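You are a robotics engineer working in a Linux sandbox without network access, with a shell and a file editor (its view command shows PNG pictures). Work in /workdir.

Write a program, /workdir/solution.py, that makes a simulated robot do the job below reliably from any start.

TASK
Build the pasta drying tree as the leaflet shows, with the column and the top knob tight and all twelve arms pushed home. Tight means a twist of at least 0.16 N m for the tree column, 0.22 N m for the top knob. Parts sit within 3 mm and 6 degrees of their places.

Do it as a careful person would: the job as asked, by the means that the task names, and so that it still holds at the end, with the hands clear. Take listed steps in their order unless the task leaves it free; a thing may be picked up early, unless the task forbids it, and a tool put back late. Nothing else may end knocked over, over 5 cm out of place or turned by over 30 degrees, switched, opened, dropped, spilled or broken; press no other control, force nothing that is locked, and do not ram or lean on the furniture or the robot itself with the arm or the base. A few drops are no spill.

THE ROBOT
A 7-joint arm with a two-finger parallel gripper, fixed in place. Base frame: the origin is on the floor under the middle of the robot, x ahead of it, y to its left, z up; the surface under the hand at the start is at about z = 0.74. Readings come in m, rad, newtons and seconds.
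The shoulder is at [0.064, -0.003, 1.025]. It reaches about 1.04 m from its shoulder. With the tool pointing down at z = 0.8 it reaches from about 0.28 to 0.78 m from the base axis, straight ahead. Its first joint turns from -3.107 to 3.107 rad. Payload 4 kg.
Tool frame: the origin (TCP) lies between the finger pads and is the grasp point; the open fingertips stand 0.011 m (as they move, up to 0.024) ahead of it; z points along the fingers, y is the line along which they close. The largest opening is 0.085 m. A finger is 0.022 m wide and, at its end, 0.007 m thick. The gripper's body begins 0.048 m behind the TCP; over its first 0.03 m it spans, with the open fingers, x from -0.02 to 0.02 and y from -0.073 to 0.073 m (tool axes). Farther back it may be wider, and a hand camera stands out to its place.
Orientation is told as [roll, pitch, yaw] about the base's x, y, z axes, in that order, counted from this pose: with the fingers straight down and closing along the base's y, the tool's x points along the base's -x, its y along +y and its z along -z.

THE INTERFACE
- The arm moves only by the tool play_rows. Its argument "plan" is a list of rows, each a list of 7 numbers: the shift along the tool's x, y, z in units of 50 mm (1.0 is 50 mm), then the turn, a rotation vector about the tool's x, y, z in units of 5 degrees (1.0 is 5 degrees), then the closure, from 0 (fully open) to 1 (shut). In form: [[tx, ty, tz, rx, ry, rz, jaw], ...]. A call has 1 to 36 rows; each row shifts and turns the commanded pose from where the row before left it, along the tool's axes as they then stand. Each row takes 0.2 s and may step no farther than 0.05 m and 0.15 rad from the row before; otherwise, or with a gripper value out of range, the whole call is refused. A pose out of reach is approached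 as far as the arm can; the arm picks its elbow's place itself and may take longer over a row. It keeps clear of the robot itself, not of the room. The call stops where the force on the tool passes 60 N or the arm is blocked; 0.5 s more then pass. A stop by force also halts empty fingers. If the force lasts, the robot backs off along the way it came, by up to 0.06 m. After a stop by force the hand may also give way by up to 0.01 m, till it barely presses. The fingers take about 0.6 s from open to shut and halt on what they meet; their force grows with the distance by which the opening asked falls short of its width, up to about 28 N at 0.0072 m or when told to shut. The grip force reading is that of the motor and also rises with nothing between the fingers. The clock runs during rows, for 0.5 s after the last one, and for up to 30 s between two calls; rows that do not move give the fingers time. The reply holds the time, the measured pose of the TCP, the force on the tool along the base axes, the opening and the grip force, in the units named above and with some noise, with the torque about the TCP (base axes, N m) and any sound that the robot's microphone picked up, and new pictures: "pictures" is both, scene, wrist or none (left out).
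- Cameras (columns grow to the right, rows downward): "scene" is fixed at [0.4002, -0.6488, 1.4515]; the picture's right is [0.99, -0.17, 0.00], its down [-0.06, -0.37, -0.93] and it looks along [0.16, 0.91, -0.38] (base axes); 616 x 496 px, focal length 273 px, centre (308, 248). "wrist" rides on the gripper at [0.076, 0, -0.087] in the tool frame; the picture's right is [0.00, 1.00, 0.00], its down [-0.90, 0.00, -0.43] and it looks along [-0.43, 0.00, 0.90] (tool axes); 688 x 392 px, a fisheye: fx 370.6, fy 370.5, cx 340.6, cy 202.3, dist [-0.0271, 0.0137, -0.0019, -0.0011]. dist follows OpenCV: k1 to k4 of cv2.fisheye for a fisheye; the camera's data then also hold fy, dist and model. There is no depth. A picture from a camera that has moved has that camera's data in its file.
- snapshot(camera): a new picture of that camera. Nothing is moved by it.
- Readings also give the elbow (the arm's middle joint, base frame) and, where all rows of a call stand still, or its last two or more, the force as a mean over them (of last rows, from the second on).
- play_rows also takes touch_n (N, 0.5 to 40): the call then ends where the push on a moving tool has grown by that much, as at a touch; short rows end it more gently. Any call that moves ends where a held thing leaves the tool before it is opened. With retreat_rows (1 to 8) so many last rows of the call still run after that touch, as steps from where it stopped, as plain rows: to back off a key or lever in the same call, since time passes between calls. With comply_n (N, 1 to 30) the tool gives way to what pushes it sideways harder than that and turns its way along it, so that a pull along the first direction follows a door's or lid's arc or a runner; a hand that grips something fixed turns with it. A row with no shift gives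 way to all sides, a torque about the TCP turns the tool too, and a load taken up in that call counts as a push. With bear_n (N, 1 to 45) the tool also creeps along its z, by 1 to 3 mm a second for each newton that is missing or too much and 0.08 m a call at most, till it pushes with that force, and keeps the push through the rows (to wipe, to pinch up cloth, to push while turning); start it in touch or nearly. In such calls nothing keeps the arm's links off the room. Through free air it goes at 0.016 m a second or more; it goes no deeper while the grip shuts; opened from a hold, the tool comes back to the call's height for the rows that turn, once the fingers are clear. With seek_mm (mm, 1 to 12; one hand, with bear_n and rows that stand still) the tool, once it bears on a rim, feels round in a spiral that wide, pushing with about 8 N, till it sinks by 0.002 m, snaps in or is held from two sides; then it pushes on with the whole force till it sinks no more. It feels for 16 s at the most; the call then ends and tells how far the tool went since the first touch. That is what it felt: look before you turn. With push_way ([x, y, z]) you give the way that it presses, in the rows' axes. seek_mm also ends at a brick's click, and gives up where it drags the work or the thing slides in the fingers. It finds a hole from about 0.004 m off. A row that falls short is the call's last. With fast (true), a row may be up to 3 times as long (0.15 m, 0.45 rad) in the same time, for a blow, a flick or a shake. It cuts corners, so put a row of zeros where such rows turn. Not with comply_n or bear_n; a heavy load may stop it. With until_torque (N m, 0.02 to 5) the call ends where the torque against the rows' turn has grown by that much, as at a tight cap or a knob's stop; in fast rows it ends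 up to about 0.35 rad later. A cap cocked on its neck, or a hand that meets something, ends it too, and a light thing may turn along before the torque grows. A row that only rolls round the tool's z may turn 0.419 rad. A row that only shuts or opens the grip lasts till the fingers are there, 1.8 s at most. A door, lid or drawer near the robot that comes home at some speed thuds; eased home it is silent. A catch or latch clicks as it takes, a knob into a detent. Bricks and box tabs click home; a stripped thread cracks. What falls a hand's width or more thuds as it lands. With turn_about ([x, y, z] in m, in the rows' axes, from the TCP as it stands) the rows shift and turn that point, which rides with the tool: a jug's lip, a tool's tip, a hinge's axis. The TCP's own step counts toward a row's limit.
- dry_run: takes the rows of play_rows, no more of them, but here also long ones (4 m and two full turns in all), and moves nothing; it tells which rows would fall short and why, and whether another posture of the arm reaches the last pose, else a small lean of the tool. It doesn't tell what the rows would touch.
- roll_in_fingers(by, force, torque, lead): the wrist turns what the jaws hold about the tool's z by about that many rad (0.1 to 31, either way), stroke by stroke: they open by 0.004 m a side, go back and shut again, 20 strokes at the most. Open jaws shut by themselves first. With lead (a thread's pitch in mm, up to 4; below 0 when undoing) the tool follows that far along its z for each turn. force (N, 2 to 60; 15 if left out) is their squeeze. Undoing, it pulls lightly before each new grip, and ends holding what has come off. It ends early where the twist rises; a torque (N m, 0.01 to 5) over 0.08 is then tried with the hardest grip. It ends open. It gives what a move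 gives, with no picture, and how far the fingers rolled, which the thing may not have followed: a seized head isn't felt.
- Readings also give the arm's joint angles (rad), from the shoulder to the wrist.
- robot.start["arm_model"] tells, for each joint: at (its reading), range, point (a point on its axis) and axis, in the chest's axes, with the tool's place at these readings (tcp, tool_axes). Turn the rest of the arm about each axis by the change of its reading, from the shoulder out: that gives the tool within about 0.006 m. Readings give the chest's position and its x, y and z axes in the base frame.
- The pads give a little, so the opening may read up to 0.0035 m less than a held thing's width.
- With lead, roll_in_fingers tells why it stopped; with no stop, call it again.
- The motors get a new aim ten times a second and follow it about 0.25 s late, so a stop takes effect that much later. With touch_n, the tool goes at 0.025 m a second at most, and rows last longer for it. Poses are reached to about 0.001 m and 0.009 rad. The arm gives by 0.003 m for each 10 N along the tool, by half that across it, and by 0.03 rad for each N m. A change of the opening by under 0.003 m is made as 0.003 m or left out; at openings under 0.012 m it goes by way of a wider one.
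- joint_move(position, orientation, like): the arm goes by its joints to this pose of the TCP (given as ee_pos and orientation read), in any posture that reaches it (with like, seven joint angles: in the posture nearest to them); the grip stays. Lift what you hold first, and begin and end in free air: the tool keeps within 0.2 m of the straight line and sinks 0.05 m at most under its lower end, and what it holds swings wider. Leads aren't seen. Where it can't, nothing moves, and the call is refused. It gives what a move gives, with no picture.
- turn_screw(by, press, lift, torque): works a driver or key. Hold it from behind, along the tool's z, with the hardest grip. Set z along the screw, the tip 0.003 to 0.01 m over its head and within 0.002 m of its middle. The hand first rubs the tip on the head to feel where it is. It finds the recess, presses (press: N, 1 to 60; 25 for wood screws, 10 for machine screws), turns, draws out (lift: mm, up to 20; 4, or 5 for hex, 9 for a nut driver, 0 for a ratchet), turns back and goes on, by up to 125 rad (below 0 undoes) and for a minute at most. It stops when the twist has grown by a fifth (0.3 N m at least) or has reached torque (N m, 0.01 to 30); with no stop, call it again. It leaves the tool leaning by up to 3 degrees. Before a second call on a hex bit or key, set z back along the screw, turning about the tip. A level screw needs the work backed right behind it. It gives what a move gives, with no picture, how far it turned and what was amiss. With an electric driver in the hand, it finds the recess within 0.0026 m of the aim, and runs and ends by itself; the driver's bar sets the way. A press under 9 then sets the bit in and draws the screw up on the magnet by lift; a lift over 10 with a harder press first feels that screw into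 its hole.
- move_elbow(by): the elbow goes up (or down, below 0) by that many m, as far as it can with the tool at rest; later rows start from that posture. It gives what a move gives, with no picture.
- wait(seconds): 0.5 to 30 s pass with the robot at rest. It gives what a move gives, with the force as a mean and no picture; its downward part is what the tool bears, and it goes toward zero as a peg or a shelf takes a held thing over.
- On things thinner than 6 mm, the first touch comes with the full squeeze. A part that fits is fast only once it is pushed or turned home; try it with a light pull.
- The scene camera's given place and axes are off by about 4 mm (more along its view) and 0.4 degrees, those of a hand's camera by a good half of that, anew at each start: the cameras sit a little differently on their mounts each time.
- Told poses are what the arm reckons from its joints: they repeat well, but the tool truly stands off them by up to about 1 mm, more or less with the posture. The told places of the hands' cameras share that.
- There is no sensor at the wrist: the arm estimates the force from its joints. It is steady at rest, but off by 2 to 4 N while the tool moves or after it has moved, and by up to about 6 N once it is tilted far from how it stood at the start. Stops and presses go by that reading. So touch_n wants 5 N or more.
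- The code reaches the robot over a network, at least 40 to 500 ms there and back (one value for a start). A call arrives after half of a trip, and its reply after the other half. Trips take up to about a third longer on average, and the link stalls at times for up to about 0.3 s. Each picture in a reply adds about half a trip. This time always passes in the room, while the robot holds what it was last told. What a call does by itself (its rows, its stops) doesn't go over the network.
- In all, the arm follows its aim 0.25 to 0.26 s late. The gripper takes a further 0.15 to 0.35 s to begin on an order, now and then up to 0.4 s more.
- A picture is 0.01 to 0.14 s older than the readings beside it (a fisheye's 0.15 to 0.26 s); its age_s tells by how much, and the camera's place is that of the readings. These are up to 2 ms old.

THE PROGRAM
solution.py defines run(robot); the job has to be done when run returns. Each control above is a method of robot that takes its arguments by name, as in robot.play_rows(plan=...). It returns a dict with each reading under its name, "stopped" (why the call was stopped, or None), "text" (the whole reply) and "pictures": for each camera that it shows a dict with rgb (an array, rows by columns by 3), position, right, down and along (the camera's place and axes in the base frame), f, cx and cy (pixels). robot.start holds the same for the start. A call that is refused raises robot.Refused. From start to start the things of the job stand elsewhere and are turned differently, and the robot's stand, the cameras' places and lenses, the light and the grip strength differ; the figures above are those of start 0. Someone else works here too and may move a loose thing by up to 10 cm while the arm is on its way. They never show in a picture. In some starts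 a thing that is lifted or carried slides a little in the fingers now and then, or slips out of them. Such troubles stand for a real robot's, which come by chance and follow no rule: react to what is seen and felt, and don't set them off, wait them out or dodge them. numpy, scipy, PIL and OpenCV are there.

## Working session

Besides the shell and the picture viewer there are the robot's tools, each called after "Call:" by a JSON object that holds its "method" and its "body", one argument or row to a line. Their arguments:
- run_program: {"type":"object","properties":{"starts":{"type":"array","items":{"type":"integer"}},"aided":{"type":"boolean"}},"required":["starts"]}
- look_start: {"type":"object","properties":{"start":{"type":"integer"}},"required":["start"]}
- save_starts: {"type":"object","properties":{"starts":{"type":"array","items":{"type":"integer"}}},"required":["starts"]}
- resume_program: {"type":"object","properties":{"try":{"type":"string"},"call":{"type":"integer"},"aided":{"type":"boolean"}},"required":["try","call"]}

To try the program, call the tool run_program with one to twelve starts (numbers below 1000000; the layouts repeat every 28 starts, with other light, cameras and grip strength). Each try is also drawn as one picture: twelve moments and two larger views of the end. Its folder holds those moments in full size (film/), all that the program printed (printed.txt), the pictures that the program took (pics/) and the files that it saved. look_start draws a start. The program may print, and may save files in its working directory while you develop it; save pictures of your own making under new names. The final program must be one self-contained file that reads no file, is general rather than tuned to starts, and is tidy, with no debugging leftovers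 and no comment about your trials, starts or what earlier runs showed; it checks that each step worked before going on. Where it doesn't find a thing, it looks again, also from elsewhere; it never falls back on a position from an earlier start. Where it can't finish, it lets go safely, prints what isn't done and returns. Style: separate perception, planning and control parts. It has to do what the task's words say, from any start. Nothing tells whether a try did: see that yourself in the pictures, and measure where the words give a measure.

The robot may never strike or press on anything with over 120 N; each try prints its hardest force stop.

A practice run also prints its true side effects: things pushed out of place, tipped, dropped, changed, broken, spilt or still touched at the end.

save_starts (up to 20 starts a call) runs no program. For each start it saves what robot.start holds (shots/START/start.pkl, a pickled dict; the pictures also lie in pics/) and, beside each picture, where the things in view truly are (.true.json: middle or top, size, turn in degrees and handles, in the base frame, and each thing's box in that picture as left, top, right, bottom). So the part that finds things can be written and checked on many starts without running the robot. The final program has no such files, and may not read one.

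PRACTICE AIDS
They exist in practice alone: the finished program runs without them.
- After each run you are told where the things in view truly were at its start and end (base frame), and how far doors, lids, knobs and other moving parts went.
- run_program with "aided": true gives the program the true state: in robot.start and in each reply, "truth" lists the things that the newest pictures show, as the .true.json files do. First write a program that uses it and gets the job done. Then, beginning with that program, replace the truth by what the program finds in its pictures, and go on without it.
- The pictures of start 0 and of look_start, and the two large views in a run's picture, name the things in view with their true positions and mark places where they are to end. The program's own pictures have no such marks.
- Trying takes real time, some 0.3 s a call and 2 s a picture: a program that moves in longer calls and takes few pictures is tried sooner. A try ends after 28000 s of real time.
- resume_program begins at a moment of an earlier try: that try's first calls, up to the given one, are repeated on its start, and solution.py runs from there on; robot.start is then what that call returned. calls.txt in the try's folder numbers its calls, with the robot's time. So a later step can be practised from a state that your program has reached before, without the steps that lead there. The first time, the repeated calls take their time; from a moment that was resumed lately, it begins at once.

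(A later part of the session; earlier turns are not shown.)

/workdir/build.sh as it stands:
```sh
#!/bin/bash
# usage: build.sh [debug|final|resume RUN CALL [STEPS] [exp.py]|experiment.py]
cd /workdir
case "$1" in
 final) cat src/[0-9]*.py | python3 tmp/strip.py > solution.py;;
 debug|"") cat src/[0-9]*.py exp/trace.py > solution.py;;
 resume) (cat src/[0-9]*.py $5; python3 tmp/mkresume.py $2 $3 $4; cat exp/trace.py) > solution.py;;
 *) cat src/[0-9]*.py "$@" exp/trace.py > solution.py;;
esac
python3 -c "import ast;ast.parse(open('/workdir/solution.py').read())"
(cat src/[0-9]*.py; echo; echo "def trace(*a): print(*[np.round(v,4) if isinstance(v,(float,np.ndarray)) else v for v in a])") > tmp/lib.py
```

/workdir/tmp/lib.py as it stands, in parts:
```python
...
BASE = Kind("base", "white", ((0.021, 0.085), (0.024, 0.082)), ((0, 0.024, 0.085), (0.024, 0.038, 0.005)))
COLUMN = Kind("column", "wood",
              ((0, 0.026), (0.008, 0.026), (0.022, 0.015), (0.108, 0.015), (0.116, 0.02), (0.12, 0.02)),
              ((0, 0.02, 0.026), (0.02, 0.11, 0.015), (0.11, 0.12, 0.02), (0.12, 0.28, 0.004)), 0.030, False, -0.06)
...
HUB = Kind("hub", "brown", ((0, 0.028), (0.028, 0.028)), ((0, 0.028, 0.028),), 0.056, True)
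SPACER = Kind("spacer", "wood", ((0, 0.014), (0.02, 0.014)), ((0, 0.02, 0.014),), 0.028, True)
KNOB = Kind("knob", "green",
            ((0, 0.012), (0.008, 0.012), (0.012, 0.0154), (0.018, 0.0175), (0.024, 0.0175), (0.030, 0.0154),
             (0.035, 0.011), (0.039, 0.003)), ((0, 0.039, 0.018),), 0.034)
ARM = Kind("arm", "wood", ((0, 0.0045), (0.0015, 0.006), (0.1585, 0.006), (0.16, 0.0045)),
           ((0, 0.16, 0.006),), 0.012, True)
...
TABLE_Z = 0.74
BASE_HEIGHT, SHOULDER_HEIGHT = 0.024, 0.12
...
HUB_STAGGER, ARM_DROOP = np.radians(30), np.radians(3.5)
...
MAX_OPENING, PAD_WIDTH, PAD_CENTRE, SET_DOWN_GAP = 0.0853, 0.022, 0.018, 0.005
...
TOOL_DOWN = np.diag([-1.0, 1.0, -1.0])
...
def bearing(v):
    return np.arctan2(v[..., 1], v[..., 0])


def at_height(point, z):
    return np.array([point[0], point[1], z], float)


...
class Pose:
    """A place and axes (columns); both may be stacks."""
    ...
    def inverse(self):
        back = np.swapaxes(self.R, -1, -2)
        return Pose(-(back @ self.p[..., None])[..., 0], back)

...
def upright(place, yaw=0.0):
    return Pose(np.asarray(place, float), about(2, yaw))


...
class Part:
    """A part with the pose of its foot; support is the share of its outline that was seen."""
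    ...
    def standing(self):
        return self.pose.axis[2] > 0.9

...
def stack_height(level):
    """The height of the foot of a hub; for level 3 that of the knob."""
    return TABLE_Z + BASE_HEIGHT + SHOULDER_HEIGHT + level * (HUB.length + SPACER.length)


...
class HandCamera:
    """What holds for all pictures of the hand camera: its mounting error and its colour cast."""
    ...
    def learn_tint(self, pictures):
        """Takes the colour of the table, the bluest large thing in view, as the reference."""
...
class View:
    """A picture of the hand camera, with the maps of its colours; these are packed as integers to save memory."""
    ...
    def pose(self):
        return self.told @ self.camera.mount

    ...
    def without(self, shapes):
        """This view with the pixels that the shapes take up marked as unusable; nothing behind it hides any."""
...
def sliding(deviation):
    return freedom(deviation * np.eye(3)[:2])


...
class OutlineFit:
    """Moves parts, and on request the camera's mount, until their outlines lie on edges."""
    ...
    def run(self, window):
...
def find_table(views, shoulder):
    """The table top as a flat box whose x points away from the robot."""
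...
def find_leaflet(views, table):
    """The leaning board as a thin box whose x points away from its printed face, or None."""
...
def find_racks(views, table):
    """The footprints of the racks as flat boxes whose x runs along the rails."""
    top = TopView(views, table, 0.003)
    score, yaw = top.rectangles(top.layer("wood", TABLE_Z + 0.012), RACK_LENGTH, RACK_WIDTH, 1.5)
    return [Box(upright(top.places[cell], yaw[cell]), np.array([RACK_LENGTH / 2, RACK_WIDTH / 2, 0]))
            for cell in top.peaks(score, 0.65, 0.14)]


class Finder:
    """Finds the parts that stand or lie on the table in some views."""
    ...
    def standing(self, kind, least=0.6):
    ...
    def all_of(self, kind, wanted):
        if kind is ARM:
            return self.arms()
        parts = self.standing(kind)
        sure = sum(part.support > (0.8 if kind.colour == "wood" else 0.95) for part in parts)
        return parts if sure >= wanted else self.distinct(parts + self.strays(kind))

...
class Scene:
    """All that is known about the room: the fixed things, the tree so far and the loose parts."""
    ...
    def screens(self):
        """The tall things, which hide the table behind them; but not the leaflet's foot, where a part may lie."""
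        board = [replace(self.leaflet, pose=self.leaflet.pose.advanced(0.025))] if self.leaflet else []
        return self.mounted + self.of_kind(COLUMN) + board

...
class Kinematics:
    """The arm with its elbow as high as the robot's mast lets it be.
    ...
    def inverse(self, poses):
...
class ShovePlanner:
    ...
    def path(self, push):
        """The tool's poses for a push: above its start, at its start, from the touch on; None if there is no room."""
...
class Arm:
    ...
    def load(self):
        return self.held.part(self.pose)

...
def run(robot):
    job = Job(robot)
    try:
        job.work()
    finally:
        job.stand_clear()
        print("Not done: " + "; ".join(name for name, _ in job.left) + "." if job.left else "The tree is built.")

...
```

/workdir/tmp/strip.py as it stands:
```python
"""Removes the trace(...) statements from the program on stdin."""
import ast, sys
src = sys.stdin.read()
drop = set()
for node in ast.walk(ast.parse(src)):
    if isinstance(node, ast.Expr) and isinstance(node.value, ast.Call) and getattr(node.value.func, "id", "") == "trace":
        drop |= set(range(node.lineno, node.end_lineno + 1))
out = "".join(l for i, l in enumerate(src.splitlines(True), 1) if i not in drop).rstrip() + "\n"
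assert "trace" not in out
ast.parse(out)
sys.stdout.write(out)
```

```bash
cd /workdir; ./build.sh final && python3 tmp/lint.py; diff tmp/final_079.py solution.py; cp solution.py tmp/final_083.py; rm -rf tmp/src_083; cp -r src tmp/src_083; grep -n "trace\|open(" solution.py | head
```

```text
2998 lines
1496a1497,1503
> def usual_rests(kind, on_side=False):
>     """The ways in which a part stands or lies at the origin."""
>     if on_side or kind is ARM:
>         return [lying(kind, np.zeros(3), yaw) for yaw in np.arange(8) * np.pi / 4]
>     return [Part(kind, upright(np.zeros(3)))]
> 
> 
1526a1534
>     or_else: "Held" = None  # how it may sit instead, while that is in doubt
1532c1540,1548
<         return self.part(upright(np.zeros(3))).spheres()
---
>         return np.vstack([held.part(upright(np.zeros(3))).spheres() for held in (self, self.or_else) if held])
> 
>     def askew_rests(self):
>         """For each lean of the hand, the part's poses when it or the hand meets the ground; the lowest ones first."""
>         spheres, sets = np.vstack([hand_spheres(open_width(self.kind)), self.spheres()]), []
>         for lean in np.linspace(-0.9, 0.9, 13):
>             height = np.max(spheres[:, 3] - spheres[:, :3] @ tool_axes(0.0, lean)[2])
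>             sets.append([self.part(Pose(height * UP, tool_axes(yaw, lean))) for yaw in np.arange(8) * np.pi / 4])
>         return sorted(sets, key=lambda rests: rests[0].middle[2])
1685,1686c1701,1702
<     def free_places(self, kind, near, on_side=False):
<         """Targets a little above the bare table for putting a part aside, the nearest to a point first."""
---
>     def free_places(self, rests, near, keyed=False):
>         """Targets a little above the bare table for a part in one of these rests, the nearest to a point first."""
1692,1694d1707
<         rests = [Part(kind, upright(np.zeros(3)))]
<         if on_side or kind is ARM:
<             rests = [lying(kind, np.zeros(3), yaw) for yaw in np.arange(8) * np.pi / 4]
1699c1712
<             options += [(level_distance(spot, near) - 12 * gap, Target(rest.pose.shifted(spot), self.LIFT * UP))
---
>             options += [(level_distance(spot, near) - 12 * gap, Target(rest.pose.shifted(spot), self.LIFT * UP, keyed))
2056a2070,2077
> @dataclass
> class Sighting:
>     """What a view shows of the part in the hand."""
>     held: Held
>     support: float
>     sits: bool              # about as it was taken
> 
> 
2106a2128,2133
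>     def look_turned(self):
>         """A view from a little higher, with the hand turned about the vertical."""
>         here, options = self.arm.pose, list(itertools.product((-0.7, 0.7, -0.4, 0.4, 0.0), (0.04, 0.09, 0.15)))
>         poses = [here.turned(here.p, turn * UP).shifted(rise * UP) for turn, rise in options]
>         return self.look_from(poses, [3 * rise - abs(turn) for turn, rise in options])
> 
2225a2253,2262
>     def held_as_seen(self, taken):
>         """The part in the hand as the latest view shows it."""
>         tool = self.arm.pose
>         expected = taken.part(tool)
>         sitting = taken.kind is ARM and sitting_in_hand(expected, tool, self.latest, self.scene.woodwork())
>         found = sitting or seen_in_hand(expected, tool, self.latest)
>         pose = found.pose if sitting or found.support > 0.33 else expected.pose
>         sits = bool(sitting) if taken.kind is ARM else pose.gap(expected.pose)[0] < 0.007
>         return Sighting(Held(taken.kind, pose.inverse() @ tool), found.support, sits)
> 
2227,2235c2264,2278
<         """Takes the pose of the part in the hand from the latest view; it has to sit about as it was taken."""
<         arm, expected = self.arm, self.arm.load()
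<         sitting = expected.kind is ARM and sitting_in_hand(expected, arm.pose, self.latest, self.scene.woodwork())
<         found = sitting or seen_in_hand(expected, arm.pose, self.latest)
<         if sitting or found.support > 0.33:
<             arm.held = Held(found.kind, found.pose.inverse() @ arm.pose)
<         slipped = not sitting if found.kind is ARM else arm.load().pose.gap(expected.pose)[0] > 0.007
<         if slipped or not arm.grips(found.kind):
<             raise BadGrip(f"the {found.kind.name} has shifted in the fingers")
---
>         """Takes the pose of the part in the hand from the latest view; it has to sit about as it was taken.
> 
>         An arm that the view leaves in doubt is looked at once more, before another background and in another light.
>         """
>         arm, taken = self.arm, self.arm.held
>         seen = self.held_as_seen(taken)
>         clearly_slipped = seen.support > 0.75 and np.any(np.array(seen.held.grasp.gap(taken.grasp)) > (0.004, 0.05))
>         if taken.kind is ARM and not seen.sits and not clearly_slipped:
>             arm.held = replace(taken, or_else=seen.held)
>             with contextlib.suppress(NoWay):
>                 self.look_turned()
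>                 seen = max(seen, self.held_as_seen(taken), key=lambda sighting: (sighting.sits, sighting.support))
>         arm.held = seen.held
>         if not seen.sits or not arm.grips(taken.kind):
>             raise BadGrip(f"the {taken.kind.name} has shifted in the fingers")
2312c2355
<         self.look_at(hub.middle + HUB.radius * way, bearing(way), 0.92, 0.22, np.pi / 4, aims)
---
>         view = self.past_arms(self.look_at(hub.middle + HUB.radius * way, bearing(way), 0.92, 0.22, np.pi / 4, aims))
2314d2356
<         view = self.past_arms(self.latest.without([self.arm.load()]))
2376c2418,2419
<             if self.pick_up(kind, planner.placing_table(kind, planner.free_places(kind, arm.pose.p, upturned)[::4])):
---
>             places = planner.free_places(usual_rests(kind, upturned), arm.pose.p)
>             if self.pick_up(kind, planner.placing_table(kind, places[::4])):
2477c2520,2531
<         """Sets the held part down on a free spot of the table; on its side if it cannot be stood up as it is held."""
---
>         """Sets the held part down on a free spot of the table: upright, else on its side, else as low as it gets."""
>         held = self.arm.held
>         for on_side in (False, True):
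>             with contextlib.suppress(BadGrip):
>                 return self.set_down(usual_rests(held.kind, on_side))
>         for rests in held.askew_rests():
>             with contextlib.suppress(BadGrip):
>                 self.set_down(rests, keyed=True)
>                 raise Lost(f"the {held.kind.name} had to be set down askew")
>         raise BadGrip(f"there is no place to set the {held.kind.name} down")
> 
>     def set_down(self, rests, keyed=False):
2479,2482c2533
<         try:
<             frame = self.bring(self.planner.free_places(held.kind, arm.pose.p))
<         except BadGrip:
<             frame = self.bring(self.planner.free_places(held.kind, arm.pose.p, on_side=True))
---
>         frame = self.bring(self.planner.free_places(rests, arm.pose.p, keyed))
2832,2834c2883,2886
<         with contextlib.suppress(Trouble):
<             if arm.held:
<                 self.hands.put_aside()
---
>         for _ in range(3):
>             with contextlib.suppress(Trouble):
>                 if arm.held:
>                     self.hands.put_aside()
```

Call:
{"method": "run_program", "body": {
  "starts": [643,644,645,646,647,648]
}}

```text
start 643: the program ran to its end; ended at 1888 s after 743 calls; force stops 0; side effects: none; picture: runs/083_start643/film.png
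truly, at the start (base frame, m): marble base middle [0.492, 0.329, 0.759], turned -122.0 degrees; arm hub middle [0.112, 0.477, 0.754], turned 115.0 degrees; tree spacer middle [0.597, -0.127, 0.75], turned 92.0 degrees; drying arm middle [0.21, 0.58, 0.762], turned 73.0 degrees; drying arm middle [0.147, 0.669, 0.746], turned -170.0 degrees; drying arm middle [0.307, 0.66, 0.756], turned -109.0 degrees; drying arm middle [0.335, 0.542, 0.762], turned 73.0 degrees; arm hub middle [0.009, 0.599, 0.754], turned -142.0 degrees; tree spacer middle [0.634, 0.035, 0.75], turned 52.0 degrees; drying arm middle [0.268, 0.385, 0.746], turned 130.0 degrees; drying arm middle [0.448, 0.54, 0.759], turned 87.0 degrees; drying arm middle [0.587, 0.214, 0.746], turned 16.0 degrees; drying arm middle [0.827, 0.191, 0.746], turned 132.0 degrees; arm hub middle [0.41, 0.159, 0.754], turned 3.0 degrees; tree spacer middle [0.636, -0.041, 0.75], turned 3.0 degrees; drying arm middle [0.723, 0.286, 0.746], turned -157.0 degrees
truly, at the end (base frame, m): marble base middle [0.492, 0.328, 0.759], turned -122.0 degrees; arm hub middle [0.493, 0.328, 0.994], turned -89.0 degrees; tree spacer middle [0.493, 0.328, 1.018], turned 137.0 degrees; drying arm middle [0.414, 0.37, 0.942], turned 152.0 degrees; drying arm middle [0.449, 0.251, 0.941], turned 60.0 degrees; drying arm middle [0.361, 1.034, 0.746], turned 164.0 degrees; drying arm middle [0.416, 0.281, 0.893], turned -147.0 degrees; arm hub middle [0.493, 0.329, 0.946], turned 152.0 degrees; drying arm middle [0.448, 0.407, 0.893], turned 119.0 degrees; drying arm middle [0.495, 0.239, 0.989], turned -88.0 degrees; drying arm middle [0.537, 0.252, 0.894], turned -60.0 degrees; drying arm middle [0.403, 0.326, 0.989], turned -179.0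 degrees; arm hub middle [0.492, 0.329, 0.898], turned -59.0 degrees; drying arm middle [0.567, 0.378, 0.893], turned -146.0 degrees; drying arm middle [0.572, 0.286, 0.941], turned -28.0 degrees; drying arm middle [0.537, 0.407, 0.941], turned -119.0 degrees
Trouble while fitting arm 2 of the top hub: the arm has left the fingers.
Trouble while fitting arm 4 of the top hub: the arm lies where it can neither be picked up nor pushed away.
Trouble while fitting arm 4 of the top hub: the arm lies where it can neither be picked up nor pushed away.
Trouble while fitting arm 4 of the top hub: the arm lies where it can neither be picked up nor pushed away.
Trouble while fitting arm 4 of the top hub: the arm lies where it can neither be picked up nor pushed away.
Trouble while fitting arm 4 of the top hub: the arm lies where it can neither be picked up nor pushed away.
Trouble while fitting arm 4 of the top hub: the arm lies where it can neither be picked up nor pushed away.
Trouble while fitting arm 4 of the top hub: the arm lies where it can neither be picked up nor pushed away.
Trouble while fitting arm 4 of the top hub: the arm lies where it can neither be picked up nor pushed away.
Trouble while fitting arm 4 of the top hub: the arm lies where it can neither be picked up nor pushed away.
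Trouble while fitting arm 4 of the top hub: the arm lies where it can neither be picked up nor pushed away.
Not done: fitting arm 4 of the top hub; checking that all arms are home.

start 644: the program ran to its end; ended at 2324 s after 916 calls; force stops 0; side effects: none; picture: runs/083_start644/film.png
truly, at the start (base frame, m): marble base middle [0.437, 0.291, 0.759], turned -39.0 degrees; arm hub middle [0.112, 0.498, 0.754], turned 165.0 degrees; tree spacer middle [0.328, 0.202, 0.75], turned -157.0 degrees; drying arm middle [0.196, 0.773, 0.746], turned 34.0 degrees; drying arm middle [0.04, 0.619, 0.746], turned 134.0 degrees; drying arm middle [0.247, 0.595, 0.762], turned 52.0 degrees; drying arm middle [0.364, 0.478, 0.746], turned -126.0 degrees; arm hub middle [0.081, 0.689, 0.754], turned 69.0 degrees; tree spacer middle [0.805, -0.027, 0.75], turned 43.0 degrees; drying arm middle [0.435, 0.631, 0.746], turned 144.0 degrees; drying arm middle [0.349, 0.516, 0.762], turned 52.0 degrees; drying arm middle [0.59, 0.312, 0.746], turned -111.0 degrees; drying arm middle [0.792, 0.03, 0.746], turned 48.0 degrees; arm hub middle [0.243, 0.311, 0.754], turned -175.0 degrees; tree spacer middle [0.596, -0.042, 0.75], turned 105.0 degrees; drying arm middle [0.698, 0.174, 0.762], turned 46.0 degrees
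truly, at the end (base frame, m): marble base middle [0.437, 0.291, 0.759], turned -39.0 degrees; arm hub middle [0.437, 0.29, 0.994], turned 91.0 degrees; drying arm middle [0.348, 0.287, 0.989], turned -178.0 degrees; drying arm middle [0.39, 0.215, 0.943], turned 59.0 degrees; drying arm middle [0.361, 0.339, 0.941], turned -33.0 degrees; drying arm middle [0.527, 0.291, 0.989], turned -180.0 degrees; arm hub middle [0.437, 0.291, 0.946], turned 149.0 degrees; tree spacer middle [0.438, 0.291, 0.97], turned 59.0 degrees; drying arm middle [0.483, 0.368, 0.941], turned -121.0 degrees; drying arm middle [0.514, 0.336, 0.893], turned 30.0 degrees; drying arm middle [0.482, 0.214, 0.893], turned -60.0 degrees; drying arm middle [0.439, 0.201, 0.989], turned 91.0 degrees; arm hub middle [0.437, 0.291, 0.898], turned -60.0 degrees; tree spacer middle [0.438, 0.291, 1.018], turned 150.0 degrees; drying arm middle [0.392, 0.368, 0.893], turned -60.0 degrees; drying arm middle [0.36, 0.246, 0.894], turned 30.0 degrees
Trouble while fitting arm 4 of the bottom hub: the arm has left the fingers.
Trouble while fitting arm 2 of the middle hub: the fingers closed to 0 mm and not on the arm.
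Trouble while fitting arm 3 of the middle hub: the arm has left the fingers.
Trouble while fitting arm 4 of the top hub: the arm lies where it can neither be picked up nor pushed away.
Trouble while fitting arm 4 of the top hub: the arm lies where it can neither be picked up nor pushed away.
Trouble while fitting arm 4 of the top hub: the arm lies where it can neither be picked up nor pushed away.
Trouble while fitting arm 4 of the top hub: the arm lies where it can neither be picked up nor pushed away.
Trouble while fitting arm 4 of the top hub: the arm lies where it can neither be picked up nor pushed away.
Trouble while fitting arm 4 of the top hub: the arm lies where it can neither be picked up nor pushed away.
Trouble while fitting arm 4 of the top hub: the arm lies where it can neither be picked up nor pushed away.
Trouble while fitting arm 4 of the top hub: the arm lies where it can neither be picked up nor pushed away.
Trouble while fitting arm 4 of the top hub: the arm lies where it can neither be picked up nor pushed away.
Trouble while fitting arm 4 of the top hub: the arm lies where it can neither be picked up nor pushed away.
Not done: fitting arm 4 of the top hub; checking that all arms are home.

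start 645: the program ran to its end; ended at 1658 s after 654 calls; force stops 0; side effects: none; picture: runs/083_start645/film.png
truly, at the start (base frame, m): marble base middle [0.571, 0.033, 0.759], turned -91.0 degrees; arm hub middle [0.43, 0.468, 0.754], turned 105.0 degrees; tree spacer middle [0.648, -0.147, 0.75], turned 178.0 degrees; drying arm middle [0.552, 0.53, 0.749], turned 92.0 degrees; drying arm middle [0.562, 0.393, 0.762], turned 13.0 degrees; drying arm middle [0.571, 0.351, 0.762], turned 13.0 degrees; drying arm middle [0.581, 0.308, 0.762], turned 13.0 degrees; arm hub middle [0.434, 0.283, 0.754], turned 154.0 degrees; tree spacer middle [0.487, -0.175, 0.75], turned -108.0 degrees; drying arm middle [0.59, 0.267, 0.762], turned 13.0 degrees; drying arm middle [0.306, 0.411, 0.746], turned 104.0 degrees; drying arm middle [0.602, -0.268, 0.762], turned -14.0 degrees; drying arm middle [0.592, -0.31, 0.762], turned -14.0 degrees; arm hub middle [0.328, 0.195, 0.754], turned 141.0 degrees; tree spacer middle [0.283, -0.072, 0.75], turned -122.0 degrees; drying arm middle [0.582, -0.353, 0.762], turned -14.0 degrees
truly, at the end (base frame, m): marble base middle [0.57, 0.033, 0.759], turned -92.0 degrees; arm hub middle [0.57, 0.034, 0.946], turned 43.0 degrees; tree spacer middle [0.571, 0.034, 0.97], turned -131.0 degrees; drying arm middle [0.542, -0.051, 0.989], turned 72.0 degrees; drying arm middle [0.655, 0.008, 0.991], turned 163.0 degrees; drying arm middle [0.657, 0.057, 0.893], turned 15.0 degrees; drying arm middle [0.551, 0.121, 0.893], turned 102.0 degrees; arm hub middle [0.57, 0.034, 0.898], turned -77.0 degrees; drying arm middle [0.594, -0.052, 0.894], turned -74.0 degrees; drying arm middle [0.508, 0.098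, 0.942], turned 135.0 degrees; drying arm middle [0.483, 0.014, 0.893], turned -167.0 degrees; drying arm middle [0.637, 0.094, 0.941], turned 42.0 degrees; arm hub middle [0.57, 0.034, 0.994], turned 72.0 degrees; tree spacer middle [0.57, 0.034, 1.018], turned -130.0 degrees; drying arm middle [0.485, 0.062, 0.989], turned -19.0 degrees; drying arm middle [0.598, 0.119, 0.991], turned 72.0 degrees
Trouble while fitting arm 2 of the middle hub: the arm has left the fingers.
Trouble while fitting arm 4 of the top hub: the arm has shifted in the fingers.
The tree is built.

start 646: the program ran to its end; ended at 1549 s after 543 calls; force stops 0; side effects: none; picture: runs/083_start646/film.png
truly, at the start (base frame, m): marble base middle [0.357, -0.083, 0.759], turned 104.0 degrees; arm hub middle [0.277, 0.355, 0.754], turned 111.0 degrees; tree spacer middle [0.267, -0.507, 0.75], turned -53.0 degrees; drying arm middle [0.386, 0.292, 0.746], turned 87.0 degrees; drying arm middle [0.589, 0.342, 0.759], turned 180.0 degrees; drying arm middle [0.504, 0.405, 0.746], turned 169.0 degrees; drying arm middle [0.379, 0.097, 0.746], turned 175.0 degrees; arm hub middle [0.292, 0.254, 0.754], turned -19.0 degrees; tree spacer middle [0.327, -0.246, 0.75], turned -89.0 degrees; drying arm middle [0.581, -0.122, 0.746], turned 108.0 degrees; drying arm middle [0.622, 0.221, 0.746], turned 87.0 degrees; drying arm middle [0.436, -0.219, 0.746], turned 172.0 degrees; drying arm middle [0.314, -0.379, 0.746], turned -151.0 degrees; arm hub middle [0.346, 0.162, 0.754], turned -86.0 degrees; tree spacer middle [0.392, -0.296, 0.75], turned -70.0 degrees; drying arm middle [0.536, -0.368, 0.762], turned -4.0 degrees
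truly, at the end (base frame, m): marble base middle [0.357, -0.083, 0.759], turned 104.0 degrees; arm hub middle [0.356, -0.083, 0.994], turned 63.0 degrees; tree spacer middle [0.357, -0.083, 1.018], turned -9.0 degrees; drying arm middle [0.396, -0.002, 0.991], turned 64.0 degrees; drying arm middle [0.277, -0.042, 0.989], turned 153.0 degrees; drying arm middle [0.405, -0.159, 0.943], turned 123.0 degrees; drying arm middle [0.363, -0.173, 0.893], turned 95.0 degrees; arm hub middle [0.356, -0.084, 0.946], turned -57.0 degrees; tree spacer middle [0.356, -0.083, 0.922], turned -75.0 degrees; drying arm middle [0.35, 0.005, 0.893], turned -86.0 degrees; drying arm middle [0.436, -0.124, 0.991], turned -27.0 degrees; drying arm middle [0.446, -0.084, 0.895], turned 180.0 degrees; drying arm middle [0.267, -0.086, 0.894], turned 1.0 degrees; arm hub middle [0.356, -0.084, 0.898], turned -178.0 degrees; tree spacer middle [0.357, -0.083, 0.97], turned -43.0 degrees; drying arm middle [0.284, -0.136, 0.941], turned 37.0 degrees
Trouble while fitting the bottom hub: the fingers met something on their way to a part.
The tree is built.

start 647: the program ran to its end; ended at 1710 s after 676 calls; force stops 0; side effects: none; picture: runs/083_start647/film.png
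truly, at the start (base frame, m): marble base middle [0.424, 0.325, 0.759], turned -38.0 degrees; arm hub middle [0.162, 0.475, 0.754], turned -94.0 degrees; tree spacer middle [0.403, 0.138, 0.75], turned -64.0 degrees; drying arm middle [0.235, 0.648, 0.762], turned 46.0 degrees; drying arm middle [0.266, 0.618, 0.762], turned 46.0 degrees; drying arm middle [0.17, 0.711, 0.746], turned -3.0 degrees; drying arm middle [0.328, 0.557, 0.762], turned 46.0 degrees; arm hub middle [0.095, 0.604, 0.754], turned 33.0 degrees; tree spacer middle [0.604, -0.071, 0.75], turned -112.0 degrees; drying arm middle [0.199, 0.404, 0.746], turned -136.0 degrees; drying arm middle [0.389, 0.498, 0.762], turned 46.0 degrees; drying arm middle [0.521, 0.009, 0.746], turned 124.0 degrees; drying arm middle [0.735, 0.209, 0.762], turned -117.0 degrees; arm hub middle [0.546, 0.241, 0.754], turned -125.0 degrees; tree spacer middle [0.628, 0.289, 0.75], turned -159.0 degrees; drying arm middle [0.77, 0.145, 0.762], turned 56.0 degrees
truly, at the end (base frame, m): marble base middle [0.424, 0.324, 0.759], turned -40.0 degrees; arm hub middle [0.425, 0.324, 0.946], turned -118.0 degrees; drying arm middle [0.47, 0.402, 0.943], turned -121.0 degrees; drying arm middle [0.347, 0.368, 0.941], turned -29.0 degrees; drying arm middle [0.425, 0.414, 0.991], turned -90.0 degrees; drying arm middle [0.375, 0.398, 0.893], turned 124.0 degrees; arm hub middle [0.425, 0.325, 0.994], turned 1.0 degrees; tree spacer middle [0.424, 0.324, 1.018], turned -50.0 degrees; drying arm middle [0.469, 0.246, 0.893], turned 119.0 degrees; drying arm middle [0.5, 0.372, 0.894], turned 32.0 degrees; drying arm middle [0.351, 0.274, 0.893], turned 35.0 degrees; drying arm middle [0.383, 0.245, 0.943], turned -118.0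 degrees; arm hub middle [0.425, 0.324, 0.898], turned -149.0 degrees; tree spacer middle [0.425, 0.324, 0.922], turned -143.0 degrees; drying arm middle [0.43, 0.235, 0.989], turned 94.0 degrees; drying arm middle [0.503, 0.281, 0.943], turned 151.0 degrees
Trouble while fitting the bottom spacer: the fingers closed to 0 mm and not on the spacer.
Trouble while fitting arm 4 of the bottom hub: the arm has shifted in the fingers.
The tree is built.

start 648: the program ran to its end; ended at 1747 s after 619 calls; force stops 0; side effects: none; picture: runs/083_start648/film.png
truly, at the start (base frame, m): marble base middle [0.578, 0.048, 0.759], turned 8.0 degrees; arm hub middle [0.393, 0.23, 0.754], turned -15.0 degrees; tree spacer middle [0.469, -0.51, 0.75], turned 69.0 degrees; drying arm middle [0.669, 0.547, 0.749], turned 112.0 degrees; drying arm middle [0.357, 0.408, 0.746], turned -81.0 degrees; drying arm middle [0.689, 0.391, 0.762], turned -165.0 degrees; drying arm middle [0.733, 0.334, 0.762], turned 14.0 degrees; arm hub middle [0.499, 0.436, 0.754], turned -110.0 degrees; tree spacer middle [0.573, -0.114, 0.75], turned 96.0 degrees; drying arm middle [0.487, 0.542, 0.746], turned -10.0 degrees; drying arm middle [0.726, 0.245, 0.762], turned -166.0 degrees; drying arm middle [0.692, -0.164, 0.746], turned 175.0 degrees; drying arm middle [0.359, -0.311, 0.746], turned 75.0 degrees; arm hub middle [0.383, 0.082, 0.754], turned -90.0 degrees; tree spacer middle [0.436, -0.058, 0.75], turned 16.0 degrees; drying arm middle [0.637, -0.297, 0.762], turned 20.0 degrees
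truly, at the end (base frame, m): marble base middle [0.578, 0.048, 0.759], turned 8.0 degrees; arm hub middle [0.578, 0.048, 0.946], turned 114.0 degrees; tree spacer middle [0.578, 0.047, 1.018], turned 146.0 degrees; drying arm middle [0.649, -0.008, 0.989], turned -38.0 degrees; drying arm middle [0.496, 0.011, 0.943], turned 24.0 degrees; drying arm middle [0.633, 0.117, 0.989], turned 52.0 degrees; drying arm middle [0.588, 0.137, 0.894], turned -96.0 degrees; arm hub middle [0.578, 0.047, 0.994], turned -128.0 degrees; tree spacer middle [0.578, 0.048, 0.922], turned 140.0 degrees; drying arm middle [0.544, 0.131, 0.941], turned -68.0 degrees; drying arm middle [0.489, 0.055, 0.893], turned 176.0 degrees; drying arm middle [0.667, 0.038, 0.893], turned 173.0 degrees; drying arm middle [0.615, -0.034, 0.943], turned 115.0 degrees; arm hub middle [0.578, 0.048, 0.898], turned -7.0 degrees; tree spacer middle [0.578, 0.048, 0.97], turned -58.0 degrees; drying arm middle [0.571, -0.041, 0.893], turned 87.0 degrees
Trouble while fitting arm 4 of the middle hub: the arm has shifted in the fingers.
Trouble while fitting arm 2 of the top hub: the arm has shifted in the fingers.
Trouble while fitting arm 2 of the top hub: the arm had to be set down askew.
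The tree is built.
```

```bash
cd /workdir; cmp solution.py tmp/final_083.py && echo same; for s in 643 644; do ls runs/083_start$s/pics | grep png | tail -30 | tr '\n' ' '; echo; tail -3 runs/083_start$s/calls.txt; done
```

```text
same
733_wrist.png 735_wrist.png 737_wrist.png 739_wrist.png 741_wrist.png 743_wrist.png 745_wrist.png 747_wrist.png 749_wrist.png 751_wrist.png 753_wrist.png 755_wrist.png 757_wrist.png 759_wrist.png 761_wrist.png 764_wrist.png 766_wrist.png 768_wrist.png 770_wrist.png 772_wrist.png 774_wrist.png 776_wrist.png 778_wrist.png 780_wrist.png 782_wrist.png 784_wrist.png 786_wrist.png 788_wrist.png 790_wrist.png 792_wrist.png 
741 1881.8 s play_rows
742 1886.7 s play_rows
743 1887.6 s play_rows
909_wrist.png 911_wrist.png 913_wrist.png 915_wrist.png 917_wrist.png 919_wrist.png 921_wrist.png 923_wrist.png 925_wrist.png 927_wrist.png 929_wrist.png 931_wrist.png 934_wrist.png 936_wrist.png 938_wrist.png 940_wrist.png 942_wrist.png 944_wrist.png 946_wrist.png 948_wrist.png 950_wrist.png 952_wrist.png 954_wrist.png 956_wrist.png 958_wrist.png 961_wrist.png 963_wrist.png 965_wrist.png 967_wrist.png 969_wrist.png 
914 2309.7 s play_rows
915 2323.0 s play_rows
916 2323.9 s play_rows
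```

View /workdir/runs/083_start643/film.png

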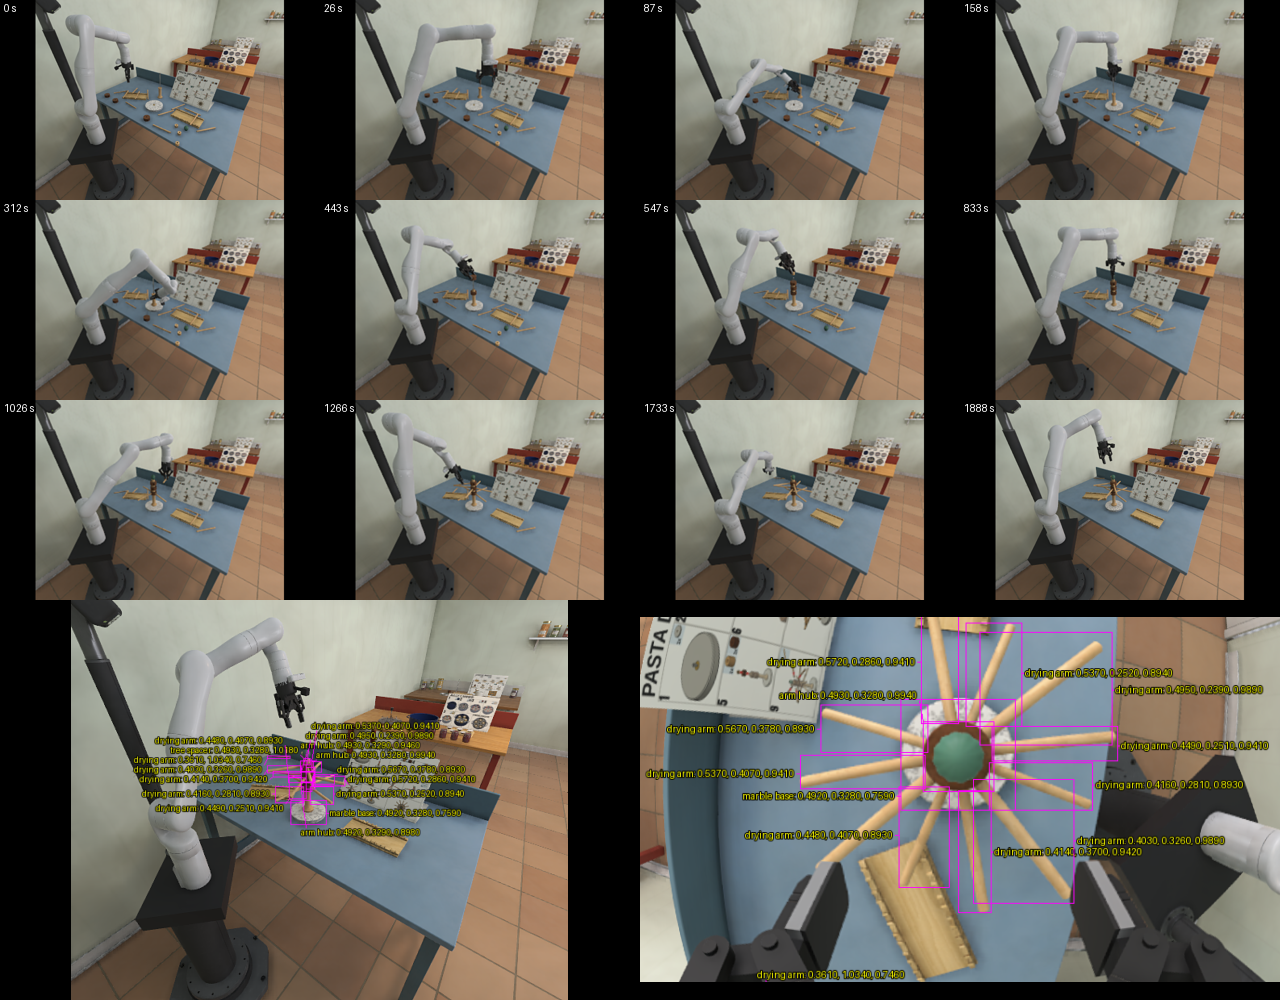

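View /workdir/runs/083_start644/film.png

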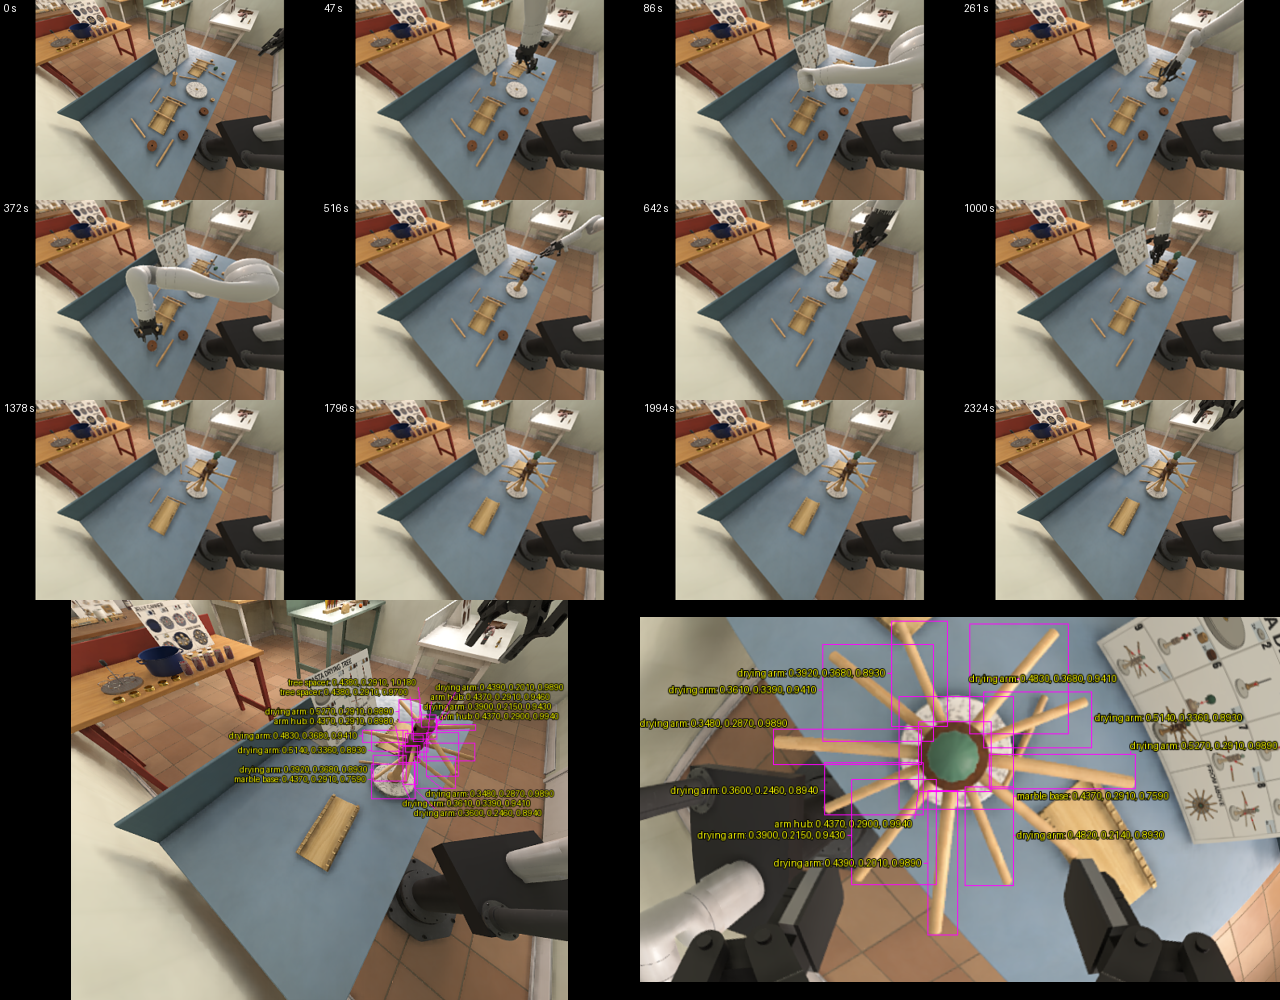

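Call:
{"method": "save_starts", "body": {
  "starts": [643,644]
}}

```text
shots/643: start.pkl, pics/000_scene.true.json, pics/000_wrist.true.json
shots/644: start.pkl, pics/000_scene.true.json, pics/000_wrist.true.json
```

```bash
cd /workdir/tmp; cat > off.py <<'E'
import sys; sys.path.insert(0,'/workdir/tmp')
import pickle, json, glob
import lib
from lib import *
np.set_printoptions(precision=4,suppress=True,linewidth=200)
lib.trace=lambda *a: None
class Off:
    def __init__(s,run,start):
        s.D=f'/workdir/runs/{run}_start{start}/pics/'
        s.start=st=pickle.load(open(f'/workdir/shots/{start}/start.pkl','rb')); s.kin=Kinematics(st)
        tool0=Pose(np.array(st['ee_pos']),Rotation.from_euler('xyz',st['orientation']).as_matrix()@TOOL_DOWN)
        s.CAM=tool0.inverse()@s.told(st['pictures']['wrist'])
        s.ns=sorted(int(f.split('/')[-1].split('_')[0]) for f in glob.glob(s.D+'*_wrist.png'))[1:]
    def told(s,p): return Pose(np.array(p['position']),np.array([p[k] for k in ('right','down','along')]).T)
    def meta(s,n): return json.load(open(s.D+f'{n:03d}_wrist.json'))
    def pic(s,n):
        p=s.meta(n); p['rgb']=cv2.imread(s.D+f'{n:03d}_wrist.png')[...,::-1].copy(); return p
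    def tool(s,n):
        t=s.told(s.meta(n))@s.CAM.inverse(); return Pose(t.p,Rotation.from_matrix(t.R).as_matrix())
    def survey(s):
        k=next(i for i,n in enumerate(s.ns) if abs(s.meta(n)['position'][2]-1.175)>0.01)
        sw=s.ns[:k]; cam=HandCamera(); cam.learn_tint([s.pic(n) for n in sw])
        views=[View(cam,s.pic(n),MAX_OPENING) for n in sw]
        scene=Scene(s.kin.shoulder)
        scene.table=find_table(views,s.kin.shoulder); scene.leaflet=find_leaflet(views,scene.table)
        scene.racks=find_racks([v.without(scene.screens()) for v in views],scene.table)
        f=Finder(views,scene); bases=f.standing(BASE); parts=bases[:1]+f.standing(HUB)[:3]
        views+=[View(cam,s.pic(n),MAX_OPENING) for n in s.ns[k:k+5]]
        for _ in range(2):
            fit=OutlineFit(parts,[sliding(0.01)]*len(parts),views,calibrate=True); fit.run(0.012); fit.run(0.004)
        scene.base=bases[0]
        scene.loose=sorted(Finder(views,scene).all_of(ARM,12),key=scene.trust,reverse=True)[:12]
        s.scene,s.cam,s.views=scene,cam,views
        return scene
def trunk(scene,y0):
    ax=scene.base.pose.p
    scene.mounted=[Part(COLUMN,upright(at_height(ax,TABLE_Z+BASE_HEIGHT)),1)]
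    for l in range(3):
        scene.mounted+=[Part(HUB,upright(at_height(ax,stack_height(l)),y0+l*HUB_STAGGER),1),Part(SPACER,upright(at_height(ax,stack_height(l)+HUB.length)),1)]
    scene.mounted+=[Part(KNOB,upright(at_height(ax,stack_height(3))),1)]
E
python3 - <<'E'
from off import *
for st in (643,644):
    o=Off('083',st); sc=o.survey()
    pickle.dump((sc,o.cam),open(f's{st}.pkl','wb'))
    print(st,'table',sc.table.pose.p,bearing(sc.table.pose.R[:,0]),sc.table.half,'leaflet',sc.leaflet.pose.p,'base',sc.base.pose.p,'shoulder',o.kin.shoulder)
    for a in sc.loose: print('   ',a.middle,round(float(np.degrees(bearing(a.pose.axis)))),round(a.support,2))
    ims=[cv2.imread(o.D+f'{n:03d}_wrist.png') for n in o.ns[-2:]]
    if st==643: top=np.hstack(ims+[cv2.imread(o.D+f'{o.ns[2]:03d}_wrist.png')])
    else: bot=np.hstack(ims+[cv2.imread(o.D+f'{o.ns[12]:03d}_wrist.png')])
    print([ (n,o.tool(n).p.round(2).tolist()) for n in o.ns[-16:]])
cv2.imwrite('o.png',np.vstack([top,bot]))
E
```

```text
643 table [0.5689 0.3904 0.74  ] 0.7857372391608017 [0.354 0.702 0.   ] leaflet [0.8601 0.3659 0.8813] base [0.4929 0.3296 0.74  ] shoulder [ 0.0599 -0.0001  1.0249]
    [ 0.854  -0.0319  0.7468] -175 1.0
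    [0.5883 0.2142 0.746 ] -164 1.0
    [0.2682 0.3868 0.746 ] 130 0.99
    [0.5165 0.0303 0.746 ] 140 0.99
    [0.1473 0.6707 0.746 ] -170 0.99
    [0.7256 0.2872 0.746 ] -157 0.98
    [0.3081 0.6631 0.7569] 71 0.98
    [0.2108 0.5815 0.762 ] 73 0.96
    [0.4487 0.5421 0.7604] 87 0.95
    [0.3356 0.5442 0.762 ] 73 0.94
    [0.7982 0.077  0.7618] 45 0.89
    [0.8262 0.1907 0.752 ] 132 0.83
[(761, [0.56, 0.26, 1.06]), (764, [0.25, 0.84, 0.92]), (766, [0.36, 0.83, 0.92]), (768, [0.02, 0.59, 1.12]), (770, [0.19, 0.57, 1.12]), (772, [0.35, 0.51, 1.12]), (774, [0.49, 0.4, 1.12]), (776, [0.59, 0.26, 1.12]), (778, [0.64, 0.1, 1.12]), (780, [0.64, -0.08, 1.12]), (782, [0.59, -0.24, 1.12]), (784, [0.5, 0.23, 1.06]), (786, [0.55, 0.25, 1.06]), (788, [0.25, 0.83, 0.92]), (790, [0.36, 0.82, 0.92]), (792, [0.46, 0.36, 1.17])]
644 table [0.5397 0.424  0.74  ] 0.784784921081667 [0.351 0.699 0.   ] leaflet [0.8185 0.393  0.8813] base [0.4377 0.292  0.74  ] shoulder [0.06   0.     1.0249]
    [0.5905 0.313  0.746 ] 69 1.0
    [0.435  0.6341 0.746 ] 144 0.99
    [0.0401 0.6201 0.746 ] 135 0.99
    [0.3644 0.4799 0.746 ] 55 0.99
    [0.582  0.0375 0.746 ] -145 0.99
    [0.7942 0.0317 0.746 ] 48 0.97
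    [0.6995 0.175  0.7623] 45 0.94
    [0.2474 0.5961 0.762 ] 52 0.9
    [0.7297 0.1459 0.762 ] 45 0.9
    [0.35  0.518 0.762] 52 0.9
    [0.1968 0.7749 0.746 ] -146 0.87
    [0.7919 0.0861 0.762 ] 45 0.86
[(938, [0.51, 0.22, 1.06]), (940, [0.42, 0.42, 0.99]), (942, [0.67, 0.24, 0.99]), (944, [0.45, -0.17, 1.12]), (946, [0.48, -0.05, 1.12]), (948, [0.47, 0.08, 1.12]), (950, [0.43, 0.19, 1.12]), (952, [0.36, 0.29, 1.12]), (954, [0.26, 0.37, 1.12]), (956, [0.15, 0.41, 1.12]), (958, [0.02, 0.42, 1.12]), (961, [0.35, 0.33, 1.06]), (963, [0.41, 0.37, 1.07]), (965, [0.42, 0.41, 0.99]), (967, [0.67, 0.24, 0.99]), (969, [0.44, 0.25, 1.17])]
```

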